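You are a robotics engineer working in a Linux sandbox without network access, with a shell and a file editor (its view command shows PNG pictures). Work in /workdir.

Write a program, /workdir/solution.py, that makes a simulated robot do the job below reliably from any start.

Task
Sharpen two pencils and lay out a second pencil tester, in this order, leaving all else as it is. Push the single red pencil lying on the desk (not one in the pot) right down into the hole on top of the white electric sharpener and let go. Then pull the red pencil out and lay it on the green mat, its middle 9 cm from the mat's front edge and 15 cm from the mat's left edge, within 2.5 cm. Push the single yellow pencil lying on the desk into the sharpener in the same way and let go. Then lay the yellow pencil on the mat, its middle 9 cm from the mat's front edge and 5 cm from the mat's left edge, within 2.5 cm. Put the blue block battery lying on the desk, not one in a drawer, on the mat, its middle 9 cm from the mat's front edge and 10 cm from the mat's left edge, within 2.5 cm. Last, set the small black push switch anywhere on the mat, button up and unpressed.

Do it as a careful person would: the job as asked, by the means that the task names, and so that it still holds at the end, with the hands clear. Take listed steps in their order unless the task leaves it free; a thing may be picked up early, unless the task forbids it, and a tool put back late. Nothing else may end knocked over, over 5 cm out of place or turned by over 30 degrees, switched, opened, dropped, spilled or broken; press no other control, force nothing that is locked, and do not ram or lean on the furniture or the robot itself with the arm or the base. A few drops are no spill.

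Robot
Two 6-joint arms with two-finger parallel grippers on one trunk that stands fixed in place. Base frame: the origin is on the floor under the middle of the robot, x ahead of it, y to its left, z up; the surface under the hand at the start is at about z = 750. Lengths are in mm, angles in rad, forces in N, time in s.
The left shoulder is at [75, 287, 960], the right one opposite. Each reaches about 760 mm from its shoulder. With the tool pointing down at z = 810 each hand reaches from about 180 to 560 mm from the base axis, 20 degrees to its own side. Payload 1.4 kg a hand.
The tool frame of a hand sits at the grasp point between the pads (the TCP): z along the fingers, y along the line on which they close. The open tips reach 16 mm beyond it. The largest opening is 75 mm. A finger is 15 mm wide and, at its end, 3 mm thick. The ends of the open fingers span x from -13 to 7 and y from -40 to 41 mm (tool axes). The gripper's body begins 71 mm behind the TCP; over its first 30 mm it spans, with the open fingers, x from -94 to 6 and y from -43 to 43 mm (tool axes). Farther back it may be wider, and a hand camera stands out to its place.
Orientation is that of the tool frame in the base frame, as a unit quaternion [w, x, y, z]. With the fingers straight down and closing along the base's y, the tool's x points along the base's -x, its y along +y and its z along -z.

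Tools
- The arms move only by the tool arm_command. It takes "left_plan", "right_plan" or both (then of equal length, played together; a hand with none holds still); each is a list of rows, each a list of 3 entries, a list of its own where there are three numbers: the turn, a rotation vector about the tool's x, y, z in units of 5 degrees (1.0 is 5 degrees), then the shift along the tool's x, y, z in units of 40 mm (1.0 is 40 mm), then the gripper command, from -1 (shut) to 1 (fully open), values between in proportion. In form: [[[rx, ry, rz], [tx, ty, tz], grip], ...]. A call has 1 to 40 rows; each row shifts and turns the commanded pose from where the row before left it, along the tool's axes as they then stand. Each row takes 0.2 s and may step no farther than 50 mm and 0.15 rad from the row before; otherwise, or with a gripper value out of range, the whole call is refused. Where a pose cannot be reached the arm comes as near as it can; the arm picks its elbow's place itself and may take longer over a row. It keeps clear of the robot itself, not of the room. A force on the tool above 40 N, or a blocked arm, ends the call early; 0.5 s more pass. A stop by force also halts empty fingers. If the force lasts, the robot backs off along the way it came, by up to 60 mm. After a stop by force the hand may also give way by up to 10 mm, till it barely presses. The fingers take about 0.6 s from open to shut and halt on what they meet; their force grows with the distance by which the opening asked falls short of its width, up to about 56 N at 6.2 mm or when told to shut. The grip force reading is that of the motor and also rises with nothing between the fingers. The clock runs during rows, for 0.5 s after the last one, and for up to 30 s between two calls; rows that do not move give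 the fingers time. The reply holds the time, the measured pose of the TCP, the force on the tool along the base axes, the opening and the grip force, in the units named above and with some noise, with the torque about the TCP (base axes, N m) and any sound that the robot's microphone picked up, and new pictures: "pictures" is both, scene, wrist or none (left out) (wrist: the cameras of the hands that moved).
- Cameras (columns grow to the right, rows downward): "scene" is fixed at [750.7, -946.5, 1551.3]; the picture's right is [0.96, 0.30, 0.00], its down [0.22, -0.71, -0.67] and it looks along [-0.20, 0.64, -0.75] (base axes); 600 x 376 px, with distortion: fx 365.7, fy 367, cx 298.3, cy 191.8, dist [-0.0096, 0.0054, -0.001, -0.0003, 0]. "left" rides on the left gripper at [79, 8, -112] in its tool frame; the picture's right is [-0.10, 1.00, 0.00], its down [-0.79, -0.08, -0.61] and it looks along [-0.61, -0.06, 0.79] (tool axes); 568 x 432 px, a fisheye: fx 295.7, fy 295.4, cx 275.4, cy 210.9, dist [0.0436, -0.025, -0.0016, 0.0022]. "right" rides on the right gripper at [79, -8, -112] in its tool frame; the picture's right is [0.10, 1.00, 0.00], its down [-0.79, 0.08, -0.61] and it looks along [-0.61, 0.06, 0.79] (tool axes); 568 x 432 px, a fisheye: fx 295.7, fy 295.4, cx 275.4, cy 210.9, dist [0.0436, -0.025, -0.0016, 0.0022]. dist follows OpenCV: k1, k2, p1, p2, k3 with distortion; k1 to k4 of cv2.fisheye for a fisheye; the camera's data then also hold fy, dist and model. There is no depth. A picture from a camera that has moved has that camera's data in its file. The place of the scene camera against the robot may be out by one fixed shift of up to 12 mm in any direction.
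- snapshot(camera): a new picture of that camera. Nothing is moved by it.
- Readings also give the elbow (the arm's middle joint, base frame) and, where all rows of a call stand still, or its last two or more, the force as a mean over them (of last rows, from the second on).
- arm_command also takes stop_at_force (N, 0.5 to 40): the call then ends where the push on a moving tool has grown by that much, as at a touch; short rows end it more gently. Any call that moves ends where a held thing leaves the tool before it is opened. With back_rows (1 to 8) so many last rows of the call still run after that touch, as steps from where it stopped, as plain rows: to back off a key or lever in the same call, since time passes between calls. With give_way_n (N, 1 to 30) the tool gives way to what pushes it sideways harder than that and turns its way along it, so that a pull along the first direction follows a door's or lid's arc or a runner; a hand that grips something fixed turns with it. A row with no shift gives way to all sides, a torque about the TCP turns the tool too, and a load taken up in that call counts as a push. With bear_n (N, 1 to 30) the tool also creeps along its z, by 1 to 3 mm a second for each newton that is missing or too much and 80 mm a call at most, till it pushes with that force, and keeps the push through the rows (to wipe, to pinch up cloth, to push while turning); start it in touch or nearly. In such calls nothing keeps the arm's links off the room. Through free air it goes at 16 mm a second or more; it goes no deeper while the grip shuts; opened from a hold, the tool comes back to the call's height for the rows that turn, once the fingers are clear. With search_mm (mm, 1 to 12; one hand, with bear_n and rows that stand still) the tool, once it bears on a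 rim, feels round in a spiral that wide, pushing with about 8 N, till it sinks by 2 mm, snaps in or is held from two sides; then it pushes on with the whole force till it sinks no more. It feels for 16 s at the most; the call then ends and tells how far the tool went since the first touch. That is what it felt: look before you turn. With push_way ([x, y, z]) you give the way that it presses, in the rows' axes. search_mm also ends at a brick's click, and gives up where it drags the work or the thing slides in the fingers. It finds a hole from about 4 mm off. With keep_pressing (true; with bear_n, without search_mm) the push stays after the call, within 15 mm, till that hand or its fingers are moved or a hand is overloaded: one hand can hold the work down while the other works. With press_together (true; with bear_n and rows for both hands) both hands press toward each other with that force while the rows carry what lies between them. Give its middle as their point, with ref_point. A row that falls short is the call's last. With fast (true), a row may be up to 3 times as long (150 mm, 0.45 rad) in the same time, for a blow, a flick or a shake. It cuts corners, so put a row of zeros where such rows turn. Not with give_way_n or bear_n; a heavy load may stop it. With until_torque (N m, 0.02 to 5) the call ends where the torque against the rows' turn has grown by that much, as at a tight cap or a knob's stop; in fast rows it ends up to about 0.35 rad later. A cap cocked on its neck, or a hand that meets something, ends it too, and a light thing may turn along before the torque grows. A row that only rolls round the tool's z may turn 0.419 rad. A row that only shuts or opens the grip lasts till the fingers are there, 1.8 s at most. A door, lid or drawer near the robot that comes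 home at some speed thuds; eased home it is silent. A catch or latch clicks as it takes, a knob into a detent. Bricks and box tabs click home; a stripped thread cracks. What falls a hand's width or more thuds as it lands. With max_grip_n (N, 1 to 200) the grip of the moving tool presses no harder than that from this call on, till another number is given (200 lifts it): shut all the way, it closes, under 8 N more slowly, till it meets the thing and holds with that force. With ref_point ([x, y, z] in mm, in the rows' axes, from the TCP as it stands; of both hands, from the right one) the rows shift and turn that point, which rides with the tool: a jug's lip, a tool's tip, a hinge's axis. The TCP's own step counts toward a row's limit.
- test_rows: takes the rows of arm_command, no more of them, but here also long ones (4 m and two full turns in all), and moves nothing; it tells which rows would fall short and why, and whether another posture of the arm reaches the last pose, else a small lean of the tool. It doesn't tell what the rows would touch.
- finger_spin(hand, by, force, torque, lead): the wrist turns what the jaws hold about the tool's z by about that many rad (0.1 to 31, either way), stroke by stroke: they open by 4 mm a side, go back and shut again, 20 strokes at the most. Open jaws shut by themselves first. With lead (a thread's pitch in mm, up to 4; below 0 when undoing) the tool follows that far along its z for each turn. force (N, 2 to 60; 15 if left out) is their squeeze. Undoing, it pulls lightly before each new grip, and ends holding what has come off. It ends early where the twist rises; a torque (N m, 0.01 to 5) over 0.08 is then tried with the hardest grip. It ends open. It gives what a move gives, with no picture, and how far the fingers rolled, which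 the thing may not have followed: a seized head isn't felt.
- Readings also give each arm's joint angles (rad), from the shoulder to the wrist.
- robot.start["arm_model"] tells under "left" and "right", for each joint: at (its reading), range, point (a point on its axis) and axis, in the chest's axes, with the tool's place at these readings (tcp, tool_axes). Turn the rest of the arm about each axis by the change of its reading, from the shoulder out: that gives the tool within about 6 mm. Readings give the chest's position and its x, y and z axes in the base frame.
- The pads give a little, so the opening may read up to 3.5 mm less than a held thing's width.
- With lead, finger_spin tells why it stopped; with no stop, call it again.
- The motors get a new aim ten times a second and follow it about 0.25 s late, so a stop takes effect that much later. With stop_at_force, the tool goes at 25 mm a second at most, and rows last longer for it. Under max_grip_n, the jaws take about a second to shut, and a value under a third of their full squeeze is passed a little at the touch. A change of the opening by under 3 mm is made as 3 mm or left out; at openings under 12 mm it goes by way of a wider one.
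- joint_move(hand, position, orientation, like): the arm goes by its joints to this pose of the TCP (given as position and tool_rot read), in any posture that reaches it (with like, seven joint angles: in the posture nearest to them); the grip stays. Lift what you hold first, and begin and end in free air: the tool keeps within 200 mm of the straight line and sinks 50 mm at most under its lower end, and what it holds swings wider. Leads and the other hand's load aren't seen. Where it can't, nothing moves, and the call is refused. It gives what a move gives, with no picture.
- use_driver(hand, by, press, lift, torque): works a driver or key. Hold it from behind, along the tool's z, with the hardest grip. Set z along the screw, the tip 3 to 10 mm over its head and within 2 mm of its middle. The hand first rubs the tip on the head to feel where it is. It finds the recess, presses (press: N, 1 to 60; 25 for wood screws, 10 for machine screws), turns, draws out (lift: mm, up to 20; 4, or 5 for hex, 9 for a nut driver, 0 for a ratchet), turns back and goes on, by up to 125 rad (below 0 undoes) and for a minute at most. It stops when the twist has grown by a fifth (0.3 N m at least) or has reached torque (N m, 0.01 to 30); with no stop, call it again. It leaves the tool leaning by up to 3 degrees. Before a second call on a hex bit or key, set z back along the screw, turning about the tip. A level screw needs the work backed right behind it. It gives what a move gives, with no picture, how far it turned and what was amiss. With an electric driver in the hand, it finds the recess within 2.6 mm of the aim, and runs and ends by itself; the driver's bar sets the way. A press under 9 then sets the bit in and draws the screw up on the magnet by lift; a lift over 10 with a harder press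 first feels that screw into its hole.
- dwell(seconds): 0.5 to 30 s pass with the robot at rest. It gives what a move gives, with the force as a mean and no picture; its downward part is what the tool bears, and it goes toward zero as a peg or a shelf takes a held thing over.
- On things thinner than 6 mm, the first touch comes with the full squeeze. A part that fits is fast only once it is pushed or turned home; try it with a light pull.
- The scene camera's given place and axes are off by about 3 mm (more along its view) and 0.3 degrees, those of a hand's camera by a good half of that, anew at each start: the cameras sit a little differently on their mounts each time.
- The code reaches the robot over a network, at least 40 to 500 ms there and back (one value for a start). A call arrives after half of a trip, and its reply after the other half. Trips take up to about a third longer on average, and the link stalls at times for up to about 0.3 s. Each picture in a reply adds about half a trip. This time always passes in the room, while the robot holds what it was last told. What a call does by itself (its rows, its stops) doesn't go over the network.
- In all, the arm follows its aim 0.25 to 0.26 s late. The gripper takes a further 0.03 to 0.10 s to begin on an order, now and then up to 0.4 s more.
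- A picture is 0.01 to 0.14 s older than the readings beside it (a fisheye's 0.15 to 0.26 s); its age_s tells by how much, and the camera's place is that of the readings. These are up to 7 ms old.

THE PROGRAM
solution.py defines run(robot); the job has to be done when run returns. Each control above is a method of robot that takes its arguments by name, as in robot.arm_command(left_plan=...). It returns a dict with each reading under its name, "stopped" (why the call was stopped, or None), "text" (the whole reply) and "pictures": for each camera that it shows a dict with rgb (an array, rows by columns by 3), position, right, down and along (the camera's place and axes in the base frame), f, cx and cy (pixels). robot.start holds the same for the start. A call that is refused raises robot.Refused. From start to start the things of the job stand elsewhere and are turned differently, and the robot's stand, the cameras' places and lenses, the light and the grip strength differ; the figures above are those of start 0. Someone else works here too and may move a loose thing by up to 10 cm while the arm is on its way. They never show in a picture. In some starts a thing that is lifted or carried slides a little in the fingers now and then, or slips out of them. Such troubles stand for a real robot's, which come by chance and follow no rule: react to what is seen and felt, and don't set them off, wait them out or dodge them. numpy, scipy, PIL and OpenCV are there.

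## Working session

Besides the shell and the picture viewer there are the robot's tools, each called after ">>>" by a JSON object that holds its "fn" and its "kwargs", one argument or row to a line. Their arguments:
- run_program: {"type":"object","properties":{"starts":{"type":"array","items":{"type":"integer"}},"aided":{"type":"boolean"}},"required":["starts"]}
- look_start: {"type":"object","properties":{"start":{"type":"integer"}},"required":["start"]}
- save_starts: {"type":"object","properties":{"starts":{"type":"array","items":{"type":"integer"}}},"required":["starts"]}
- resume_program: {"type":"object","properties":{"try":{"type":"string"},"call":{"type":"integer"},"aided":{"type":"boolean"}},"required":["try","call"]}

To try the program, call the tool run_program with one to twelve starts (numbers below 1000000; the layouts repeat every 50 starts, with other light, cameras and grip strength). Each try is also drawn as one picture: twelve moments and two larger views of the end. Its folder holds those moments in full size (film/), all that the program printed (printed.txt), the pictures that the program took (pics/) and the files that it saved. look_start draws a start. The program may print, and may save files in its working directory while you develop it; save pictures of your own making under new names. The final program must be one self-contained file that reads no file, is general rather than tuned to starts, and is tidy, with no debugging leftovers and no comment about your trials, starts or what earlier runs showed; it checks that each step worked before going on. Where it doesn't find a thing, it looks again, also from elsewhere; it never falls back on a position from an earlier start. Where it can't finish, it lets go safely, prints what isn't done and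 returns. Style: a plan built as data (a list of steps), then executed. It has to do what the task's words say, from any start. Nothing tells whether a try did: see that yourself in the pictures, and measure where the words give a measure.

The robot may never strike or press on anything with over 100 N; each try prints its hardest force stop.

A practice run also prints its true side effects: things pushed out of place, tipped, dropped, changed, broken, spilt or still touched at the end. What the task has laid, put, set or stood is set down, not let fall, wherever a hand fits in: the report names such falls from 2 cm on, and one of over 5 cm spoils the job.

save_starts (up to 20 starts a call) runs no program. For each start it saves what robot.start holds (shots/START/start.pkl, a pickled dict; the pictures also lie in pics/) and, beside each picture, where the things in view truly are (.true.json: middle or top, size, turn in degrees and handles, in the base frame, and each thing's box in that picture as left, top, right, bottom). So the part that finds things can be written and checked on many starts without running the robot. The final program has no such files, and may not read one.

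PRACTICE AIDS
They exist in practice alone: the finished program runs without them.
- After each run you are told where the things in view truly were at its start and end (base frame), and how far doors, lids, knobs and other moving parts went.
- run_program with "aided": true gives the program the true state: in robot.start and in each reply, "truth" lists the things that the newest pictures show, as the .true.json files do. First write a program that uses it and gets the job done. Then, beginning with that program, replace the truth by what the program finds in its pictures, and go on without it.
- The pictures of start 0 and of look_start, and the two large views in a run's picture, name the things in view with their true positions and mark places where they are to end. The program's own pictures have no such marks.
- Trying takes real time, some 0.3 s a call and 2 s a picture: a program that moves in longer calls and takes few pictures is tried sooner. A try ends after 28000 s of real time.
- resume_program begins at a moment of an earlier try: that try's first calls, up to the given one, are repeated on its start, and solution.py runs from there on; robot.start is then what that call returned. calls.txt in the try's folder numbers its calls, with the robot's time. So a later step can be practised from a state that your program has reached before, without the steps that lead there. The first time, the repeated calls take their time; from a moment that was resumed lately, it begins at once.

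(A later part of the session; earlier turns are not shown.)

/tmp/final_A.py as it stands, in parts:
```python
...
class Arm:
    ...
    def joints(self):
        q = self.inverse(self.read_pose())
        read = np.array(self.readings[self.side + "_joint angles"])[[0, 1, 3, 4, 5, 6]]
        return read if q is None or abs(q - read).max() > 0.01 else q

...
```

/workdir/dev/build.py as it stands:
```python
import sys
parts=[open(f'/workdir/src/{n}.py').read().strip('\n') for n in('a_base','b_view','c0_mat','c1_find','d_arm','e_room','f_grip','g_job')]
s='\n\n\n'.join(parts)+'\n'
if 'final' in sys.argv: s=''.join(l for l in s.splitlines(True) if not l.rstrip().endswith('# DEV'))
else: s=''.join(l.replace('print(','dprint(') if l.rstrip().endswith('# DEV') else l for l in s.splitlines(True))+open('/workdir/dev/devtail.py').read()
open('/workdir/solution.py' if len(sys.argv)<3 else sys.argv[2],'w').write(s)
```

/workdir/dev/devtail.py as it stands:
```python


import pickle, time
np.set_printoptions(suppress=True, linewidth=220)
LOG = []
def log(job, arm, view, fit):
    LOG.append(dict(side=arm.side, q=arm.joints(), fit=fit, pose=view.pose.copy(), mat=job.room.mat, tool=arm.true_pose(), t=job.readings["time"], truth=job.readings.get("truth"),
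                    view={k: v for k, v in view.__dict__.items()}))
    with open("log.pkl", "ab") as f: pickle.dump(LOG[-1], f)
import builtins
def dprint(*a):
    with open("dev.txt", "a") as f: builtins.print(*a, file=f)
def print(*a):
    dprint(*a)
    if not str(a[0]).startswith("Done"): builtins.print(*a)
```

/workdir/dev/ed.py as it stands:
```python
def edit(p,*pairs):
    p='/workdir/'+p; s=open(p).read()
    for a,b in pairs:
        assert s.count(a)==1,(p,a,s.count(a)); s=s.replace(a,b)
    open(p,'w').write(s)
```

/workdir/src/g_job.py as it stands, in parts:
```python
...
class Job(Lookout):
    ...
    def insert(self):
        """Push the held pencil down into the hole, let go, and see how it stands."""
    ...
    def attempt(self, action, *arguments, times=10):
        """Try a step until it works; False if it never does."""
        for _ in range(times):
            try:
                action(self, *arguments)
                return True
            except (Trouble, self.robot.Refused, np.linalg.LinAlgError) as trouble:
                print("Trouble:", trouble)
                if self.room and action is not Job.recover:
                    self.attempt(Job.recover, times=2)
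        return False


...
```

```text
truly, at the end (base frame, mm): blunt pencil middle [533.0, -154.0, 756.0], turned 158.0 degrees; sharpener hole top [490.0, 170.0, 810.0], turned -90.0 degrees; craft mat middle [666.0, -300.0, 751.0], turned -90.0 degrees; blunt pencil middle [530.0, -54.0, 756.0], turned -2.0 degrees; block battery middle [534.0, -100.0, 762.0], turned -90.0 degrees; push switch middle [481.0, -180.0, 756.0], turned 179.0 degrees; beech block middle [403.0, 311.0, 754.0], turned -103.0 degrees; acrylic bar middle [437.0, 294.0, 752.0], turned -88.0 degrees; finished pencil tester middle [272.0, 550.0, 762.0], turned -90.0 degrees; glass test dish middle [445.0, 420.0, 765.0], turned -90.0 degrees; steel bar middle [471.0, 318.0, 752.0], turned -96.0 degrees; water beaker middle [440.0, 525.0, 796.0], turned -90.0 degrees; electric pencil sharpener middle [490.0, 170.0, 798.0], turned -90.0 degrees; copper strip middle [505.0, 300.0, 751.0], turned -81.0 degrees; tape strip middle [499.0, -447.0, 754.0], its own corners [[480.0, -437.0, 754.0], [479.0, -456.0, 754.0], [518.0, -457.0, 758.0], [518.0, -438.0, 758.0]], 100% lying open; shavings drawer middle [475.0, 170.0, 764.0], slid to 0.0 (shut 0.0, open 48.0)
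truly, parts that move: push switch button slides from 0 (shut) to 2 (open) mm: -0 at the start, -0 to -0 on the way, -0 at the end; shavings drawer slides from 0 (shut) to 48 (open) mm: 0 at the start, 0 to 0 on the way, 0 at the end; sharpener power switch turns from -10 (shut) to 10 (open) degrees: 10 at the start, 10 to 10 on the way, 10 at the end; tester button slides from 0 (shut) to 2 (open) mm: -0 at the start, -0 to -0 on the way, -0 at the end; middle right parts cabinet drawer slides from 0 (shut) to 125 (open) mm: 0 at the start, 0 to 0 on the way, 0 at the end; top right parts cabinet drawer slides from 0 (shut) to 125 (open) mm: 0 at the start, 0 to 0 on the way, 0 at the end
Done: look over the desk
Done: push the red pencil into the sharpener
Done: lay the red pencil on the mat
Done: push the yellow pencil into the sharpener
Done: lay the yellow pencil on the mat
Done: put the battery on the mat
Done: set the push switch on the mat
Done: check the layout

start 3440: the program ran to its end; ended at 360 s after 202 calls; force stops 0; side effects: none; picture: runs/027_start3440/film.png
truly, at the start (base frame, mm): blunt pencil middle [349.0, -54.0, 753.0], turned 0.0 degrees; sharpener hole top [490.0, 120.0, 810.0], turned -90.0 degrees; craft mat middle [666.0, -350.0, 751.0], turned -90.0 degrees; blunt pencil middle [332.0, 24.0, 753.0], turned 180.0 degrees; block battery middle [374.0, -150.0, 759.0], turned -90.0 degrees; push switch middle [206.0, -204.0, 753.0], turned -114.0 degrees; electric pencil sharpener middle [490.0, 120.0, 798.0], turned -90.0 degrees; shavings drawer middle [475.0, 120.0, 764.0], slid to 0.0 (shut 0.0, open 48.0); beech block middle [403.0, 261.0, 754.0], turned -103.0 degrees; acrylic bar middle [437.0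, 244.0, 752.0], turned -88.0 degrees; steel bar middle [471.0, 268.0, 752.0], turned -96.0 degrees; glued pencil middle [627.0, -268.0, 762.0], turned 9.0 degrees; glued pencil middle [631.0, -302.0, 762.0], turned 9.0 degrees; copper strip middle [505.0, 250.0, 751.0], turned -81.0 degrees; taped battery middle [644.0, -282.0, 762.0], turned -81.0 degrees; release card middle [501.0, -530.0, 753.0], turned -87.0 degrees
truly, at the end (base frame, mm): blunt pencil middle [529.0, -197.0, 756.0], turned 0.0 degrees; sharpener hole top [490.0, 120.0, 810.0], turned -90.0 degrees; craft mat middle [666.0, -350.0, 751.0], turned -90.0 degrees; blunt pencil middle [530.0, -99.0, 756.0], turned 0.0 degrees; block battery middle [531.0, -150.0, 762.0], turned -90.0 degrees; push switch middle [480.0, -251.0, 756.0], turned 179.0 degrees; tester button middle [267.0, 500.0, 777.0], slid to -0.0 (shut 0.0, open 2.0); finished pencil tester middle [272.0, 500.0, 762.0], turned -90.0 degrees; beech block middle [403.0, 261.0, 754.0], turned -103.0 degrees; water beaker middle [440.0, 475.0, 796.0], turned -90.0 degrees; glass test dish middle [445.0, 370.0, 765.0], turned -90.0 degrees; acrylic bar middle [437.0, 244.0, 752.0], turned -88.0 degrees; steel bar middle [471.0, 268.0, 752.0], turned -96.0 degrees; copper strip middle [505.0, 250.0, 751.0], turned -81.0 degrees; roll of clear tape middle [420.0, 565.0, 759.0], turned -90.0 degrees; electric pencil sharpener middle [490.0, 120.0, 798.0], turned -90.0 degrees
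truly, parts that move: shavings drawer slides from 0 (shut) to 48 (open) mm: 0 at the start, 0 to 0 on the way, 0 at the end; push switch button slides from 0 (shut) to 2 (open) mm: -0 at the start, -0 to -0 on the way, -0 at the end; top right parts cabinet drawer slides from 0 (shut) to 125 (open) mm: 0 at the start, 0 to 0 on the way, 0 at the end; tester button slides from 0 (shut) to 2 (open) mm: -0 at the start, -0 to -0 on the way, -0 at the end
Done: look over the desk
Done: push the red pencil into the sharpener
Done: lay the red pencil on the mat
Done: push the yellow pencil into the sharpener
Done: lay the yellow pencil on the mat
Done: put the battery on the mat
Done: set the push switch on the mat
Done: check the layout

start 3520: the program ran to its end; ended at 401 s after 193 calls; force stops 0; side effects: none; picture: runs/027_start3520/film.png
truly, at the start (base frame, mm): blunt pencil middle [348.0, 6.0, 753.0], turned 0.0 degrees; sharpener hole top [490.0, 220.0, 810.0], turned -90.0 degrees; craft mat middle [666.0, -250.0, 751.0], turned -90.0 degrees; blunt pencil middle [312.0, 114.0, 753.0], turned 180.0 degrees; block battery middle [374.0, -50.0, 759.0], turned -90.0 degrees; push switch middle [212.0, 16.0, 753.0], turned -108.0 degrees; electric pencil sharpener middle [490.0, 220.0, 798.0], turned -90.0 degrees; shavings drawer middle [475.0, 220.0, 764.0], slid to 0.0 (shut 0.0, open 48.0); glued pencil middle [627.0, -168.0, 762.0], turned 9.0 degrees; glued pencil middle [631.0, -202.0, 762.0], turned 9.0 degrees; beech block middle [403.0, 361.0, 754.0], turned -103.0 degrees; acrylic bar middle [437.0, 344.0, 752.0], turned -88.0 degrees; taped battery middle [644.0, -182.0, 762.0], turned -81.0 degrees; release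 card middle [501.0, -430.0, 753.0], turned -87.0 degrees
truly, at the end (base frame, mm): blunt pencil middle [532.0, -102.0, 756.0], turned 0.0 degrees; sharpener hole top [490.0, 220.0, 810.0], turned -90.0 degrees; craft mat middle [666.0, -250.0, 751.0], turned -90.0 degrees; blunt pencil middle [528.0, -4.0, 756.0], turned -1.0 degrees; block battery middle [533.0, -46.0, 762.0], turned -88.0 degrees; push switch middle [483.0, -150.0, 756.0], turned 180.0 degrees; beech block middle [403.0, 361.0, 754.0], turned -103.0 degrees; acrylic bar middle [437.0, 344.0, 752.0], turned -88.0 degrees; steel bar middle [471.0, 368.0, 752.0], turned -96.0 degrees; glass test dish middle [445.0, 470.0, 765.0], turned -90.0 degrees; electric pencil sharpener middle [490.0, 220.0, 798.0], turned -90.0 degrees; shavings drawer middle [475.0, 220.0, 764.0], slid to 0.0 (shut 0.0, open 48.0); finished pencil tester middle [272.0, 600.0, 762.0], turned -90.0 degrees; copper strip middle [505.0, 350.0, 751.0], turned -81.0 degrees; release card middle [501.0, -430.0, 753.0], turned -87.0 degrees; water beaker middle [440.0, 575.0, 796.0], turned -90.0 degrees
truly, parts that move: shavings drawer slides from 0 (shut) to 48 (open) mm: 0 at the start, 0 to 0 on the way, 0 at the end; tester button slides from 0 (shut) to 2 (open) mm: -0 at the start, -0 to -0 on the way, -0 at the end; push switch button slides from 0 (shut) to 2 (open) mm: -0 at the start, -0 to -0 on the way, -0 at the end; top right parts cabinet drawer slides from 0 (shut) to 125 (open) mm: 0 at the start, 0 to 0 on the way, 0 at the end
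Done: look over the desk
Done: push the red pencil into the sharpener
Done: lay the red pencil on the mat
Done: push the yellow pencil into the sharpener
Done: lay the yellow pencil on the mat
Done: put the battery on the mat
Done: set the push switch on the mat
Done: check the layout

start 3609: the program ran to its end; ended at 383 s after 189 calls; force stops 0; side effects: none; picture: runs/027_start3609/film.png
truly, at the start (base frame, mm): blunt pencil middle [302.0, 218.0, 753.0], turned 45.0 degrees; sharpener hole top [262.0, 502.0, 810.0], turned -45.0 degrees; craft mat middle [718.0, 294.0, 751.0], turned -45.0 degrees; blunt pencil middle [251.0, 282.0, 753.0], turned -135.0 degrees; block battery middle [371.0, 229.0, 759.0], turned -45.0 degrees; push switch middle [223.0, 60.0, 753.0], turned -9.0 degrees; electric pencil sharpener middle [262.0, 502.0, 798.0], turned -45.0 degrees; shavings drawer middle [251.0, 491.0, 764.0], slid to 0.0 (shut 0.0, open 48.0); acrylic bar middle [136.0, 552.0, 752.0], turned -43.0 degrees; copper strip middle [180.0, 605.0, 751.0], turned -36.0 degrees; sharpener cord middle [375.0, 626.0, 763.0]; beech block middle [100.0, 540.0, 754.0], turned -58.0 degrees; steel bar middle [144.0, 593.0, 752.0], turned -51.0 degrees; block battery middle [470.0, 590.0, 774.0], turned -60.0 degrees; glass test dish middle [53.0, 647.0, 765.0], turned -45.0 degrees; led middle [331.0, 831.0, 959.0], turned 51.0 degrees
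truly, at the end (base frame, mm): blunt pencil middle [519.0, 301.0, 756.0], turned 44.0 degrees; sharpener hole top [262.0, 502.0, 810.0], turned -45.0 degrees; craft mat middle [718.0, 294.0, 751.0], turned -45.0 degrees; blunt pencil middle [446.0, 374.0, 756.0], turned 44.0 degrees; block battery middle [483.0, 342.0, 762.0], turned -45.0 degrees; push switch middle [515.0, 239.0, 756.0], turned 90.0 degrees; electric pencil sharpener middle [262.0, 502.0, 798.0], turned -45.0 degrees; shavings drawer middle [251.0, 492.0, 764.0], slid to 0.0 (shut 0.0, open 48.0); acrylic bar middle [136.0, 552.0, 752.0], turned -43.0 degrees; beech block middle [100.0, 540.0, 754.0], turned -58.0 degrees; steel bar middle [144.0, 593.0, 752.0], turned -51.0 degrees; push switch button middle [515.0, 239.0, 762.0], slid to -0.0 (shut 0.0, open 2.0); sharpener cord middle [376.0, 626.0, 763.0]; block battery middle [470.0, 590.0, 774.0], turned -60.0 degrees; glass test dish middle [53.0, 647.0, 765.0], turned -45.0 degrees
truly, parts that move: shavings drawer slides from 0 (shut) to 48 (open) mm: 0 at the start, 0 to 0 on the way, 0 at the end; push switch button slides from 0 (shut) to 2 (open) mm: -0 at the start, -0 to -0 on the way, -0 at the end; sharpener power switch turns from -10 (shut) to 10 (open) degrees: 10 at the start, 10 to 10 on the way, 10 at the end; top right parts cabinet drawer slides from 0 (shut) to 125 (open) mm: 0 at the start, 0 to 0 on the way, 0 at the end; lamp button slides from 0 (shut) to 3 (open) mm: -0 at the start, -0 to -0 on the way, -0 at the end
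Trouble: the hands' cameras saw too little of the mat
Done: look over the desk
Done: push the red pencil into the sharpener
Done: lay the red pencil on the mat
Trouble: the yellow pencil has met the hole's rim
Done: push the yellow pencil into the sharpener
Done: lay the yellow pencil on the mat
Done: put the battery on the mat
Done: set the push switch on the mat
Done: check the layout

start 3717: the program ran to its end; ended at 382 s after 203 calls; force stops 0; side effects: none; picture: runs/027_start3717/film.png
truly, at the start (base frame, mm): blunt pencil middle [421.0, -83.0, 753.0], turned -45.0 degrees; sharpener hole top [679.0, -14.0, 810.0], turned -135.0 degrees; craft mat middle [471.0, -471.0, 751.0], turned -135.0 degrees; blunt pencil middle [470.0, 13.0, 753.0], turned 135.0 degrees; block battery middle [406.0, -123.0, 759.0], turned -135.0 degrees; push switch middle [305.0, 69.0, 753.0], turned -1.0 degrees; tape strip middle [249.0, -457.0, 754.0], its own corners [[242.0, -436.0, 754.0], [229.0, -449.0, 754.0], [255.0, -477.0, 758.0], [269.0, -464.0, 758.0]], 100% lying open; glued pencil middle [502.0, -385.0, 762.0], turned -36.0 degrees; glued pencil middle [481.0, -412.0, 762.0], turned -36.0 degrees; wire middle [499.0, -400.0, 772.0]; taped battery middle [503.0, -407.0, 762.0], turned -126.0 degrees; tape strip middle [227.0, -481.0, 754.0], its own corners [[219.0, -461.0, 754.0], [206.0, -475.0, 754.0], [234.0, -501.0, 758.0], [247.0, -487.0, 758.0]], 100% lying open; release card middle [227.0, -481.0, 753.0], turned -132.0 degrees; battery clip middle [525.0, -423.0, 762.0], turned -126.0 degrees; tape strip middle [205.0, -506.0, 754.0], its own corners [[195.0, -486.0, 754.0], [183.0, -501.0, 754.0], [214.0, -525.0, 758.0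], [226.0, -511.0, 758.0]], 100% lying open; wire middle [443.0, -520.0, 754.0]
truly, at the end (base frame, mm): blunt pencil middle [480.0, -266.0, 756.0], turned -57.0 degrees; sharpener hole top [679.0, -14.0, 810.0], turned -135.0 degrees; craft mat middle [471.0, -471.0, 751.0], turned -135.0 degrees; blunt pencil middle [554.0, -201.0, 756.0], turned -57.0 degrees; block battery middle [516.0, -235.0, 762.0], turned -135.0 degrees; push switch middle [426.0, -254.0, 756.0], turned -44.0 degrees; tape strip middle [249.0, -457.0, 754.0], its own corners [[242.0, -436.0, 754.0], [229.0, -449.0, 754.0], [255.0, -477.0, 758.0], [269.0, -464.0, 758.0]], 100% lying open; release card middle [227.0, -481.0, 753.0], turned -132.0 degrees; tape strip middle [205.0, -506.0, 754.0], its own corners [[195.0, -486.0, 754.0], [183.0, -501.0, 754.0], [214.0, -525.0, 758.0], [226.0, -511.0, 758.0]], 100% lying open; led middle [146.0, -524.0, 756.0], turned -115.0 degrees; glued pencil middle [481.0, -412.0, 762.0], turned -36.0 degrees; wire middle [499.0, -400.0, 772.0]; pencil middle [244.0, -590.0, 756.0], turned -47.0 degrees; glued pencil middle [502.0, -385.0, 762.0], turned -36.0 degrees; brass wool tin middle [67.0, -527.0, 766.0], turned -135.0 degrees; taped battery middle [503.0, -407.0, 762.0], turned -126.0 degrees
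truly, parts that move: shavings drawer slides from 0 (shut) to 48 (open) mm: 0 at the start, 0 to 0 on the way, 0 at the end; push switch button slides from 0 (shut) to 2 (open) mm: -0 at the start, -0 to -0 on the way, -0 at the end; sharpener power switch turns from -10 (shut) to 10 (open) degrees: 10 at the start, 10 to 10 on the way, 10 at the end; top right parts cabinet drawer slides from 0 (shut) to 125 (open) mm: 0 at the start, 0 to 0 on the way, 0 at the end; lamp button slides from 0 (shut) to 3 (open) mm: -0 at the start, -0 to -0 on the way, -0 at the end; middle right parts cabinet drawer slides from 0 (shut) to 125 (open) mm: 0 at the start, 0 to 0 on the way, 0 at the end
Done: look over the desk
Done: push the red pencil into the sharpener
Done: lay the red pencil on the mat
Done: push the yellow pencil into the sharpener
Done: lay the yellow pencil on the mat
Done: put the battery on the mat
Done: set the push switch on the mat
Done: check the layout

start 3845: the program ran to its end; ended at 311 s after 171 calls; force stops 0; side effects: none; picture: runs/027_start3845/film.png
truly, at the start (base frame, mm): blunt pencil middle [342.0, 0.0, 753.0], turned 0.0 degrees; sharpener hole top [490.0, 170.0, 810.0], turned -90.0 degrees; craft mat middle [666.0, -300.0, 751.0], turned -90.0 degrees; blunt pencil middle [363.0, 42.0, 753.0], turned 180.0 degrees; block battery middle [374.0, -100.0, 759.0], turned -90.0 degrees; push switch middle [243.0, -160.0, 753.0], turned 166.0 degrees; electric pencil sharpener middle [490.0, 170.0, 798.0], turned -90.0 degrees; shavings drawer middle [475.0, 170.0, 764.0], slid to 0.0 (shut 0.0, open 48.0); glued pencil middle [627.0, -218.0, 762.0], turned 9.0 degrees; beech block middle [403.0,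 311.0, 754.0], turned -103.0 degrees; glued pencil middle [631.0, -252.0, 762.0], turned 9.0 degrees; acrylic bar middle [437.0, 294.0, 752.0], turned -88.0 degrees; release card middle [501.0, -480.0, 753.0], turned -87.0 degrees; taped battery middle [644.0, -232.0, 762.0], turned -81.0 degrees; steel bar middle [471.0, 318.0, 752.0], turned -96.0 degrees; copper strip middle [505.0, 300.0, 751.0], turned -81.0 degrees
truly, at the end (base frame, mm): blunt pencil middle [535.0, -150.0, 756.0], turned 158.0 degrees; sharpener hole top [489.0, 168.0, 810.0], turned -90.0 degrees; craft mat middle [666.0, -300.0, 751.0], turned -90.0 degrees; blunt pencil middle [531.0, -54.0, 756.0], turned -2.0 degrees; block battery middle [533.0, -97.0, 762.0], turned -90.0 degrees; beech block middle [403.0, 311.0, 754.0], turned -103.0 degrees; acrylic bar middle [437.0, 294.0, 752.0], turned -88.0 degrees; finished pencil tester middle [272.0, 550.0, 762.0], turned -90.0 degrees; glass test dish middle [445.0, 420.0, 765.0], turned -90.0 degrees; steel bar middle [471.0, 318.0, 752.0], turned -96.0 degrees; water beaker middle [440.0, 525.0, 796.0], turned -90.0 degrees; electric pencil sharpener middle [489.0, 168.0, 798.0], turned -90.0 degrees; copper strip middle [505.0, 300.0, 751.0], turned -81.0 degrees; tape strip middle [499.0, -447.0, 754.0], its own corners [[479.0, -437.0, 754.0], [479.0, -456.0, 754.0], [518.0, -457.0, 758.0], [518.0, -438.0, 758.0]], 100% lying open; shavings drawer middle [474.0, 168.0, 764.0], slid to 0.0 (shut 0.0, open 48.0); tape strip middle [501.0, -480.0, 754.0], its own corners [[481.0, -471.0, 754.0], [481.0, -490.0, 754.0], [520.0, -489.0, 758.0], [519.0, -470.0, 758.0]], 100% lying open
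truly, parts that move: shavings drawer slides from 0 (shut) to 48 (open) mm: 0 at the start, 0 to 0 on the way, 0 at the end; push switch button slides from 0 (shut) to 2 (open) mm: -0 at the start, -0 to -0 on the way, -0 at the end; tester button slides from 0 (shut) to 2 (open) mm: -0 at the start, -0 to -0 on the way, -0 at the end; top right parts cabinet drawer slides from 0 (shut) to 125 (open) mm: 0 at the start, 0 to 0 on the way, 0 at the end; sharpener power switch turns from -10 (shut) to 10 (open) degrees: 10 at the start, 10 to 10 on the way, 10 at the end; middle right parts cabinet drawer slides from 0 (shut) to 125 (open) mm: 0 at the start, 0 to 0 on the way, 0 at the end
Done: look over the desk
Done: push the red pencil into the sharpener
Done: lay the red pencil on the mat
Done: push the yellow pencil into the sharpener
Done: lay the yellow pencil on the mat
Done: put the battery on the mat
Done: set the push switch on the mat
Done: check the layout

start 3900: the program ran to its end; ended at 352 s after 174 calls; force stops 0; side effects: none; picture: runs/027_start3900/film.png
truly, at the start (base frame, mm): blunt pencil middle [349.0, -32.0, 753.0], turned 0.0 degrees; sharpener hole top [490.0, 170.0, 810.0], turned -90.0 degrees; craft mat middle [666.0, -300.0, 751.0], turned -90.0 degrees; blunt pencil middle [310.0, 4.0, 753.0], turned 180.0 degrees; block battery middle [374.0, -100.0, 759.0], turned -90.0 degrees; push switch middle [307.0, -82.0, 753.0], turned -83.0 degrees; electric pencil sharpener middle [490.0, 170.0, 798.0], turned -90.0 degrees; shavings drawer middle [475.0, 170.0, 764.0], slid to 0.0 (shut 0.0, open 48.0); beech block middle [403.0, 311.0, 754.0], turned -103.0 degrees; acrylic bar middle [437.0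, 294.0, 752.0], turned -88.0 degrees; steel bar middle [471.0, 318.0, 752.0], turned -96.0 degrees; glued pencil middle [627.0, -218.0, 762.0], turned 9.0 degrees; copper strip middle [505.0, 300.0, 751.0], turned -81.0 degrees; wire middle [636.0, -230.0, 772.0]; glued pencil middle [631.0, -252.0, 762.0], turned 9.0 degrees; taped battery middle [644.0, -232.0, 762.0], turned -81.0 degrees
truly, at the end (base frame, mm): blunt pencil middle [532.0, -154.0, 756.0], turned 157.0 degrees; sharpener hole top [490.0, 169.0, 810.0], turned -90.0 degrees; craft mat middle [666.0, -300.0, 751.0], turned -90.0 degrees; blunt pencil middle [534.0, -51.0, 756.0], turned 0.0 degrees; block battery middle [536.0, -96.0, 762.0], turned -90.0 degrees; push switch middle [481.0, -220.0, 756.0], turned 180.0 degrees; beech block middle [403.0, 311.0, 754.0], turned -103.0 degrees; acrylic bar middle [437.0, 294.0, 752.0], turned -88.0 degrees; finished pencil tester middle [272.0, 550.0, 762.0], turned -90.0 degrees; glass test dish middle [445.0, 420.0, 765.0], turned -90.0 degrees; steel bar middle [471.0, 318.0, 752.0], turned -96.0 degrees; water beaker middle [440.0, 525.0, 796.0], turned -90.0 degrees; copper strip middle [505.0, 300.0, 751.0], turned -81.0 degrees; electric pencil sharpener middle [490.0, 169.0, 798.0], turned -90.0 degrees; tape strip middle [499.0, -447.0, 754.0], its own corners [[480.0, -437.0, 754.0], [479.0, -456.0, 754.0], [518.0, -457.0, 758.0], [518.0, -438.0, 758.0]], 100% lying open; shavings drawer middle [475.0, 169.0, 764.0], slid to 0.0 (shut 0.0, open 48.0)
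truly, parts that move: shavings drawer slides from 0 (shut) to 48 (open) mm: 0 at the start, 0 to 0 on the way, 0 at the end; tester button slides from 0 (shut) to 2 (open) mm: -0 at the start, -0 to -0 on the way, -0 at the end; push switch button slides from 0 (shut) to 2 (open) mm: -0 at the start, -0 to -0 on the way, -0 at the end; top right parts cabinet drawer slides from 0 (shut) to 125 (open) mm: 0 at the start, 0 to 0 on the way, 0 at the end; sharpener power switch turns from -10 (shut) to 10 (open) degrees: 10 at the start, 10 to 10 on the way, 10 at the end; middle right parts cabinet drawer slides from 0 (shut) to 125 (open) mm: 0 at the start, 0 to 0 on the way, 0 at the end
Done: look over the desk
Done: push the red pencil into the sharpener
Done: lay the red pencil on the mat
Done: push the yellow pencil into the sharpener
Done: lay the yellow pencil on the mat
Done: put the battery on the mat
Done: set the push switch on the mat
Done: check the layout

start 4012: the program ran to its end; ended at 381 s after 176 calls; force stops 0; side effects: none; picture: runs/027_start4012/film.png
truly, at the start (base frame, mm): blunt pencil middle [328.0, -99.0, 753.0], turned 0.0 degrees; sharpener hole top [490.0, 120.0, 810.0], turned -90.0 degrees; craft mat middle [666.0, -350.0, 751.0], turned -90.0 degrees; blunt pencil middle [355.0, -29.0, 753.0], turned 180.0 degrees; block battery middle [374.0, -150.0, 759.0], turned -90.0 degrees; push switch middle [348.0, -231.0, 753.0], turned -145.0 degrees; electric pencil sharpener middle [490.0, 120.0, 798.0], turned -90.0 degrees; shavings drawer middle [475.0, 120.0, 764.0], slid to 0.0 (shut 0.0, open 48.0); beech block middle [403.0, 261.0, 754.0], turned -103.0 degrees; acrylic bar middle [437.0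, 244.0, 752.0], turned -88.0 degrees; glued pencil middle [627.0, -268.0, 762.0], turned 9.0 degrees; wire middle [636.0, -280.0, 772.0]; glued pencil middle [631.0, -302.0, 762.0], turned 9.0 degrees; taped battery middle [644.0, -282.0, 762.0], turned -81.0 degrees; steel bar middle [471.0, 268.0, 752.0], turned -96.0 degrees; copper strip middle [505.0, 250.0, 751.0], turned -81.0 degrees
truly, at the end (base frame, mm): blunt pencil middle [531.0, -200.0, 756.0], turned 158.0 degrees; sharpener hole top [490.0, 120.0, 810.0], turned -90.0 degrees; craft mat middle [666.0, -350.0, 751.0], turned -90.0 degrees; blunt pencil middle [527.0, -108.0, 756.0], turned -2.0 degrees; block battery middle [535.0, -149.0, 762.0], turned -90.0 degrees; push switch middle [481.0, -229.0, 756.0], turned -180.0 degrees; finished pencil tester middle [272.0, 500.0, 762.0], turned -90.0 degrees; beech block middle [403.0, 261.0, 754.0], turned -103.0 degrees; glass test dish middle [445.0, 370.0, 765.0], turned -90.0 degrees; water beaker middle [440.0, 475.0, 796.0], turned -90.0 degrees; acrylic bar middle [437.0, 244.0, 752.0], turned -88.0 degrees; steel bar middle [471.0, 268.0, 752.0], turned -96.0 degrees; push switch button middle [481.0, -229.0, 762.0], slid to -0.0 (shut 0.0, open 2.0); copper strip middle [505.0, 250.0, 751.0], turned -81.0 degrees; roll of clear tape middle [420.0, 565.0, 759.0], turned -90.0 degrees; tape strip middle [499.0, -497.0, 754.0], its own corners [[479.0, -487.0, 754.0], [479.0, -506.0, 754.0], [518.0, -507.0, 758.0], [518.0, -488.0, 758.0]], 100% lying open
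truly, parts that move: shavings drawer slides from 0 (shut) to 48 (open) mm: 0 at the start, 0 to 0 on the way, 0 at the end; push switch button slides from 0 (shut) to 2 (open) mm: -0 at the start, -0 to -0 on the way, -0 at the end; tester button slides from 0 (shut) to 2 (open) mm: -0 at the start, -0 to -0 on the way, -0 at the end; middle right parts cabinet drawer slides from 0 (shut) to 125 (open) mm: 0 at the start, 0 to 0 on the way, 0 at the end; top right parts cabinet drawer slides from 0 (shut) to 125 (open) mm: 0 at the start, 0 to 0 on the way, 0 at the end; sharpener power switch turns from -10 (shut) to 10 (open) degrees: 10 at the start, 10 to 10 on the way, 10 at the end
Done: look over the desk
Trouble: a pose is out of reach
Trouble: a pose is out of reach
Trouble: a pose is out of reach
Done: push the red pencil into the sharpener
Done: lay the red pencil on the mat
Done: push the yellow pencil into the sharpener
Done: lay the yellow pencil on the mat
Done: put the battery on the mat
Done: set the push switch on the mat
Done: check the layout

start 4128: the program ran to its end; ended at 341 s after 170 calls; force stops 0; side effects: none; picture: runs/027_start4128/film.png
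truly, at the start (base frame, mm): blunt pencil middle [379.0, -39.0, 753.0], turned 0.0 degrees; sharpener hole top [540.0, 170.0, 810.0], turned -90.0 degrees; craft mat middle [716.0, -300.0, 751.0], turned -90.0 degrees; blunt pencil middle [399.0, 4.0, 753.0], turned 180.0 degrees; block battery middle [424.0, -100.0, 759.0], turned -90.0 degrees; push switch middle [371.0, -174.0, 753.0], turned -14.0 degrees; electric pencil sharpener middle [540.0, 170.0, 798.0], turned -90.0 degrees; shavings drawer middle [525.0, 170.0, 764.0], slid to 0.0 (shut 0.0, open 48.0); beech block middle [453.0, 311.0, 754.0], turned -103.0 degrees; acrylic bar middle [487.0, 294.0, 752.0], turned -88.0 degrees; steel bar middle [521.0, 318.0, 752.0], turned -96.0 degrees
truly, at the end (base frame, mm): blunt pencil middle [583.0, -156.0, 756.0], turned 0.0 degrees; sharpener hole top [540.0, 170.0, 810.0], turned -90.0 degrees; craft mat middle [716.0, -300.0, 751.0], turned -90.0 degrees; blunt pencil middle [586.0, -57.0, 756.0], turned -1.0 degrees; block battery middle [586.0, -96.0, 762.0], turned -89.0 degrees; push switch middle [532.0, -197.0, 756.0], turned 0.0 degrees; beech block middle [453.0, 311.0, 754.0], turned -103.0 degrees; finished pencil tester middle [322.0, 550.0, 762.0], turned -90.0 degrees; acrylic bar middle [487.0, 294.0, 752.0], turned -88.0 degrees; glass test dish middle [495.0, 420.0, 765.0], turned -90.0 degrees; steel bar middle [521.0, 318.0, 752.0], turned -96.0 degrees; water beaker middle [490.0, 525.0, 796.0], turned -90.0 degrees; electric pencil sharpener middle [540.0, 170.0, 798.0], turned -90.0 degrees; copper strip middle [555.0, 300.0, 751.0], turned -81.0 degrees; shavings drawer middle [525.0, 170.0, 764.0], slid to 0.0 (shut 0.0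, open 48.0); tape strip middle [549.0, -447.0, 754.0], its own corners [[530.0, -437.0, 754.0], [529.0, -456.0, 754.0], [568.0, -457.0, 758.0], [568.0, -438.0, 758.0]], 100% lying open
truly, parts that move: shavings drawer slides from 0 (shut) to 48 (open) mm: 0 at the start, 0 to 0 on the way, 0 at the end; tester button slides from 0 (shut) to 2 (open) mm: -0 at the start, -0 to -0 on the way, -0 at the end; push switch button slides from 0 (shut) to 2 (open) mm: -0 at the start, -0 to -0 on the way, -0 at the end; top right parts cabinet drawer slides from 0 (shut) to 125 (open) mm: 0 at the start, 0 to 0 on the way, 0 at the end; middle right parts cabinet drawer slides from 0 (shut) to 125 (open) mm: 0 at the start, 0 to 0 on the way, 0 at the end; sharpener power switch turns from -10 (shut) to 10 (open) degrees: 10 at the start, 10 to 10 on the way, 10 at the end
Done: look over the desk
Done: push the red pencil into the sharpener
Done: lay the red pencil on the mat
Done: push the yellow pencil into the sharpener
Done: lay the yellow pencil on the mat
Done: put the battery on the mat
Done: set the push switch on the mat
Done: check the layout
```

View /workdir/runs/027_start3845/film.png

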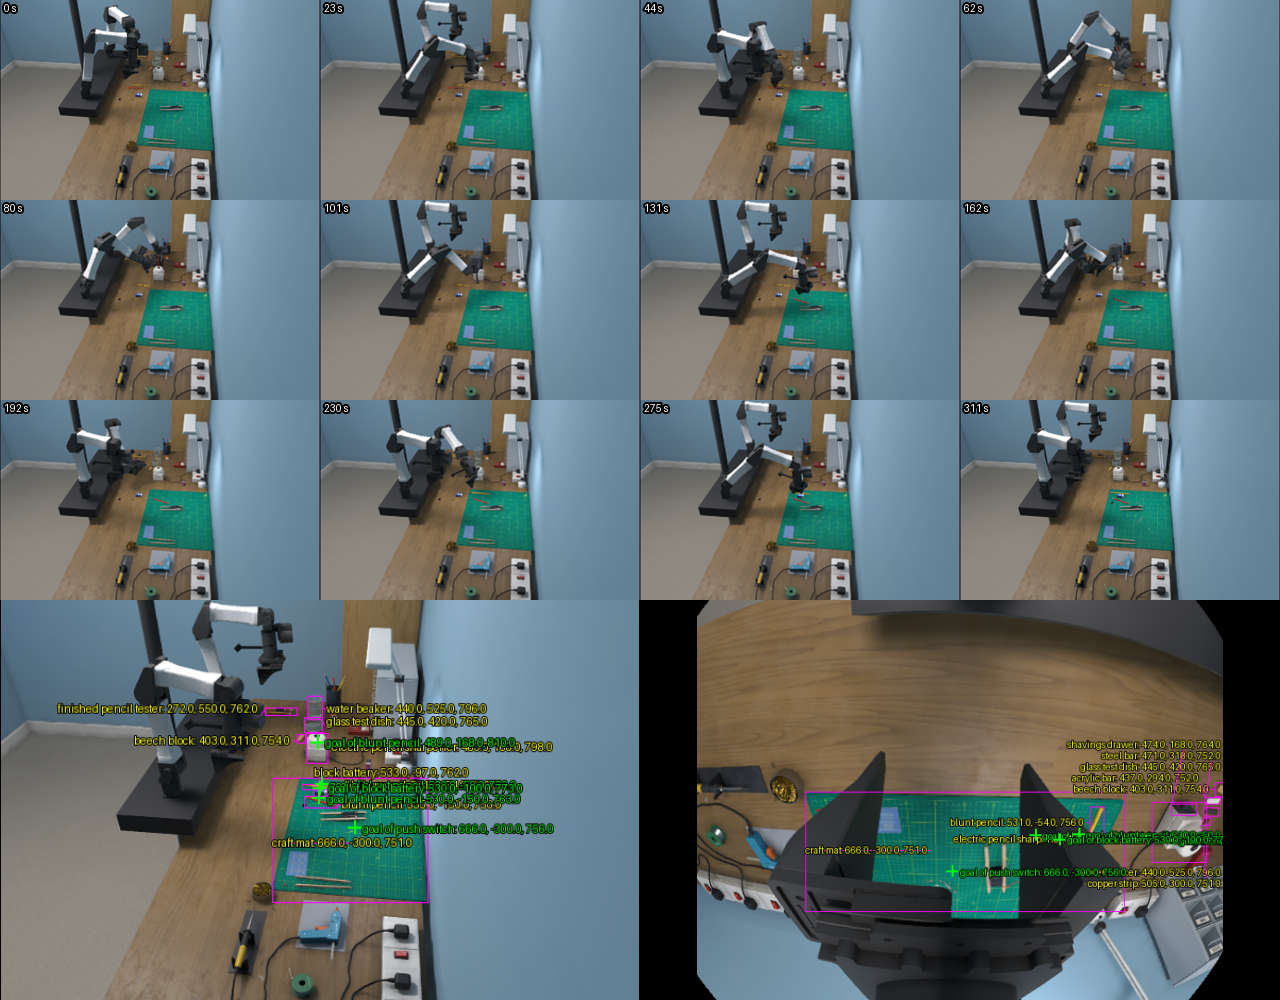

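```bash
cd /workdir; ls runs/027_start4012 runs/027_start4012/film; ls runs/027_start4012/pics | wc -l; sed -n 1,75p runs/027_start4012/calls.txt | cut -c1-110
```

```text
runs/027_start4012:
calls.txt
film
film.png
pics
printed.txt
solution.py

runs/027_start4012/film:
00_0s.png
01_20s.png
02_46s.png
03_68s.png
04_91s.png
05_119s.png
06_149s.png
07_190s.png
08_225s.png
09_265s.png
10_333s.png
11_381s.png
86
1 2.8 s arm_command
2 6.1 s arm_command
3 6.5 s snapshot
4 12.2 s arm_command
5 12.6 s snapshot
6 19.6 s arm_command
7 20.0 s snapshot
8 26.5 s arm_command
9 30.2 s arm_command
10 30.6 s snapshot
11 35.0 s arm_command
12 35.4 s snapshot
13 39.9 s arm_command
14 40.2 s snapshot
15 45.8 s arm_command
16 49.8 s arm_command
17 55.5 s arm_command
18 55.9 s snapshot
19 59.1 s arm_command
20 59.6 s snapshot
21 61.9 s arm_command
22 63.8 s arm_command
23 65.3 s arm_command
24 66.3 s arm_command
25 67.9 s arm_command
26 70.0 s arm_command
27 75.1 s arm_command
28 76.4 s arm_command
29 76.8 s snapshot
30 83.8 s arm_command
31 84.2 s snapshot
32 87.8 s arm_command
33 88.1 s snapshot
34 91.4 s arm_command
35 91.8 s snapshot
36 94.6 s arm_command
37 96.1 s arm_command
38 97.8 s arm_command
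39 99.5 s arm_command
40 101.1 s arm_command
41 102.2 s arm_command
42 103.7 s arm_command
43 110.3 s arm_command
44 114.9 s arm_command
45 115.3 s snapshot
46 118.8 s arm_command
47 119.2 s snapshot
48 124.7 s arm_command
49 128.8 s arm_command
50 135.1 s arm_command
51 135.4 s snapshot
52 138.3 s arm_command
53 139.7 s arm_command
54 142.2 s arm_command
55 143.9 s arm_command
56 148.9 s arm_command
57 149.4 s snapshot
58 152.2 s arm_command
59 154.1 s arm_command
60 155.5 s arm_command
61 156.6 s arm_command
62 158.9 s arm_command
63 160.4 s arm_command
64 162.3 s arm_command
65 164.0 s arm_command
66 164.3 s snapshot
67 168.2 s arm_command
68 171.3 s arm_command
69 171.7 s snapshot
70 174.6 s arm_command
71 174.9 s snapshot
72 177.9 s arm_command
73 179.4 s arm_command
74 180.5 s arm_command
75 182.4 s arm_command
```

```bash
cd /workdir && python3 - <<'E'
import glob,cv2,numpy as np
a=sorted(glob.glob('runs/027_start3845/pics/*.png'))[-2:]
b=sorted(glob.glob('runs/027_start4012/pics/*.png'))
print(a,[x.split('/')[-1] for x in b[10:20]])
ims=[cv2.imread(x) for x in a+b[12:16]]
cv2.imwrite('dev/m.png',np.vstack([np.hstack(ims[:3]),np.hstack(ims[3:])]))
E
```

```text
['runs/027_start3845/pics/200_right.png', 'runs/027_start3845/pics/203_right.png'] ['028_left.png', '040_left.png', '043_right.png', '045_right.png', '048_right.png', '061_left.png', '064_left.png', '069_right.png', '077_right.png', '087_right.png']
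```

View /workdir/dev/m.png

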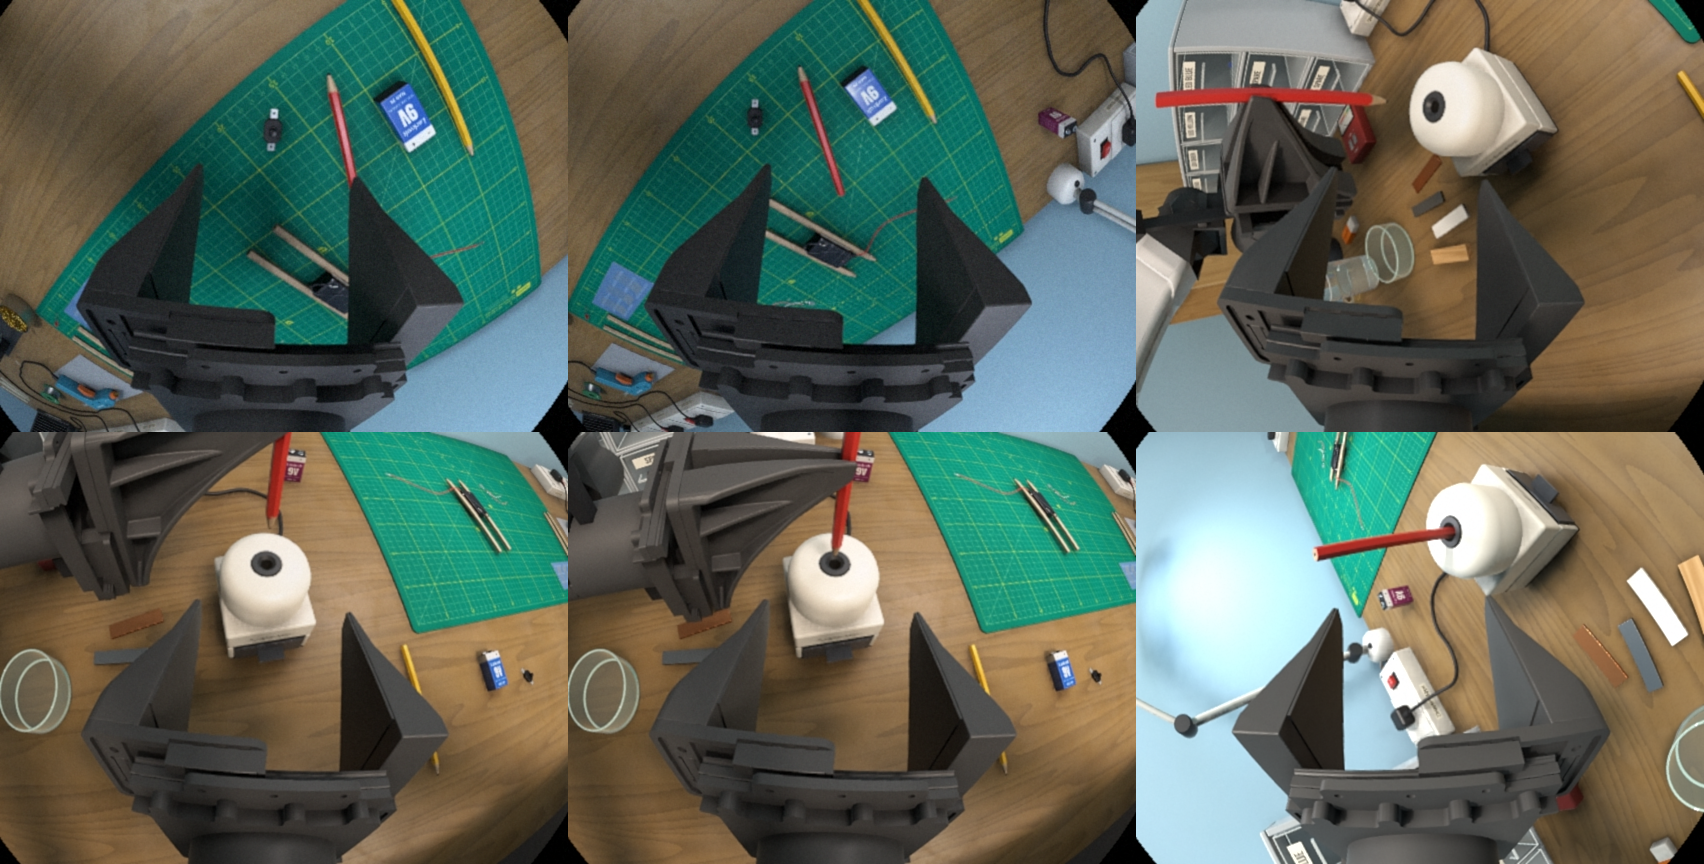

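```bash
cd /workdir && python3 - <<'E'
import sys; sys.path.insert(0,'/workdir/dev')
from ed import edit
edit('src/g_job.py',
("""                print("Trouble:", trouble)
""","""                print("Trouble:", trouble)
                print("      where", [f"{f.name}:{f.lineno}" for f in __import__("traceback").extract_tb(trouble.__traceback__)], [np.degrees(a.joints()).round().tolist() for a in self.arms])  # DEV
"""))
E
python3 dev/build.py
```

```text
(no output)
```

>>> {"fn": "run_program", "kwargs": {
  "starts": [4012,3609],
  "aided": true
}}

```text
start 4012: the program ran to its end; ended at 369 s after 174 calls; force stops 0; side effects: none; picture: runs/028_start4012/film.png
truly, at the start (base frame, mm): blunt pencil middle [328.0, -99.0, 753.0], turned 0.0 degrees; sharpener hole top [490.0, 120.0, 810.0], turned -90.0 degrees; craft mat middle [666.0, -350.0, 751.0], turned -90.0 degrees; blunt pencil middle [355.0, -29.0, 753.0], turned 180.0 degrees; block battery middle [374.0, -150.0, 759.0], turned -90.0 degrees; push switch middle [348.0, -231.0, 753.0], turned -145.0 degrees; electric pencil sharpener middle [490.0, 120.0, 798.0], turned -90.0 degrees; shavings drawer middle [475.0, 120.0, 764.0], slid to 0.0 (shut 0.0, open 48.0); beech block middle [403.0, 261.0, 754.0], turned -103.0 degrees; acrylic bar middle [437.0, 244.0, 752.0], turned -88.0 degrees; glued pencil middle [627.0, -268.0, 762.0], turned 9.0 degrees; wire middle [636.0, -280.0, 772.0]; glued pencil middle [631.0, -302.0, 762.0], turned 9.0 degrees; taped battery middle [644.0, -282.0, 762.0], turned -81.0 degrees; steel bar middle [471.0, 268.0, 752.0], turned -96.0 degrees; copper strip middle [505.0, 250.0, 751.0], turned -81.0 degrees
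truly, at the end (base frame, mm): blunt pencil middle [532.0, -204.0, 756.0], turned 158.0 degrees; sharpener hole top [490.0, 120.0, 810.0], turned -90.0 degrees; craft mat middle [666.0, -350.0, 751.0], turned -90.0 degrees; blunt pencil middle [533.0, -105.0, 756.0], turned -1.0 degrees; block battery middle [531.0, -148.0, 762.0], turned -89.0 degrees; push switch middle [480.0, -229.0, 756.0], turned 180.0 degrees; finished pencil tester middle [272.0, 500.0, 762.0], turned -90.0 degrees; beech block middle [403.0, 261.0, 754.0], turned -103.0 degrees; glass test dish middle [445.0, 370.0, 765.0], turned -90.0 degrees; water beaker middle [440.0, 475.0, 796.0], turned -90.0 degrees; acrylic bar middle [437.0, 244.0, 752.0], turned -88.0 degrees; steel bar middle [471.0, 268.0, 752.0], turned -96.0 degrees; push switch button middle [480.0, -229.0, 762.0], slid to -0.0 (shut 0.0, open 2.0); copper strip middle [505.0, 250.0, 751.0], turned -81.0 degrees; roll of clear tape middle [420.0, 565.0, 759.0], turned -90.0 degrees; tape strip middle [499.0, -497.0, 754.0], its own corners [[479.0, -487.0, 754.0], [479.0, -506.0, 754.0], [518.0, -507.0, 758.0], [518.0, -488.0, 758.0]], 100% lying open
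truly, parts that move: shavings drawer slides from 0 (shut) to 48 (open) mm: 0 at the start, 0 to 0 on the way, 0 at the end; push switch button slides from 0 (shut) to 2 (open) mm: -0 at the start, -0 to -0 on the way, -0 at the end; tester button slides from 0 (shut) to 2 (open) mm: -0 at the start, -0 to -0 on the way, -0 at the end; top right parts cabinet drawer slides from 0 (shut) to 125 (open) mm: 0 at the start, 0 to 0 on the way, 0 at the end; middle right parts cabinet drawer slides from 0 (shut) to 125 (open) mm: 0 at the start, 0 to 0 on the way, 0 at the end; sharpener power switch turns from -10 (shut) to 10 (open) degrees: 10 at the start, 10 to 10 on the way, 10 at the end

start 3609: the program ran to its end; ended at 382 s after 199 calls; force stops 1, the hardest at 40 N; side effects: none; picture: runs/028_start3609/film.png
truly, at the start (base frame, mm): blunt pencil middle [302.0, 218.0, 753.0], turned 45.0 degrees; sharpener hole top [262.0, 502.0, 810.0], turned -45.0 degrees; craft mat middle [718.0, 294.0, 751.0], turned -45.0 degrees; blunt pencil middle [251.0, 282.0, 753.0], turned -135.0 degrees; block battery middle [371.0, 229.0, 759.0], turned -45.0 degrees; push switch middle [223.0, 60.0, 753.0], turned -9.0 degrees; electric pencil sharpener middle [262.0, 502.0, 798.0], turned -45.0 degrees; shavings drawer middle [251.0, 491.0, 764.0], slid to 0.0 (shut 0.0, open 48.0); acrylic bar middle [136.0, 552.0, 752.0], turned -43.0 degrees; copper strip middle [180.0, 605.0, 751.0], turned -36.0 degrees; sharpener cord middle [375.0, 626.0, 763.0]; beech block middle [100.0, 540.0, 754.0], turned -58.0 degrees; steel bar middle [144.0, 593.0, 752.0], turned -51.0 degrees; block battery middle [470.0, 590.0, 774.0], turned -60.0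 degrees; glass test dish middle [53.0, 647.0, 765.0], turned -45.0 degrees; led middle [331.0, 831.0, 959.0], turned 51.0 degrees
truly, at the end (base frame, mm): blunt pencil middle [519.0, 299.0, 756.0], turned 44.0 degrees; sharpener hole top [259.0, 502.0, 810.0], turned -42.0 degrees; craft mat middle [718.0, 294.0, 751.0], turned -45.0 degrees; blunt pencil middle [443.0, 373.0, 756.0], turned 45.0 degrees; block battery middle [483.0, 342.0, 762.0], turned -45.0 degrees; push switch middle [517.0, 235.0, 756.0], turned 90.0 degrees; electric pencil sharpener middle [259.0, 502.0, 798.0], turned -42.0 degrees; shavings drawer middle [249.0, 491.0, 764.0], slid to 0.0 (shut 0.0, open 48.0); acrylic bar middle [136.0, 552.0, 752.0], turned -43.0 degrees; beech block middle [100.0, 540.0, 754.0], turned -58.0 degrees; steel bar middle [144.0, 593.0, 752.0], turned -51.0 degrees; push switch button middle [517.0, 235.0, 762.0], slid to -0.0 (shut 0.0, open 2.0); sharpener cord middle [373.0, 627.0, 763.0]; block battery middle [470.0, 590.0, 774.0], turned -60.0 degrees; glass test dish middle [53.0, 647.0, 765.0], turned -45.0 degrees
truly, parts that move: shavings drawer slides from 0 (shut) to 48 (open) mm: 0 at the start, 0 to 0 on the way, 0 at the end; push switch button slides from 0 (shut) to 2 (open) mm: -0 at the start, -0 to -0 on the way, -0 at the end; sharpener power switch turns from -10 (shut) to 10 (open) degrees: 10 at the start, 10 to 10 on the way, 10 at the end; lamp button slides from 0 (shut) to 3 (open) mm: -0 at the start, -0 to -0 on the way, -0 at the end
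Trouble: the hands' cameras saw too little of the mat
Trouble: the left arm was stopped: stopped in row 5 (left hand): the force on the tool passed its limit at 40 N (the readings are from after the stop); the commanded pose is now the measured one
```

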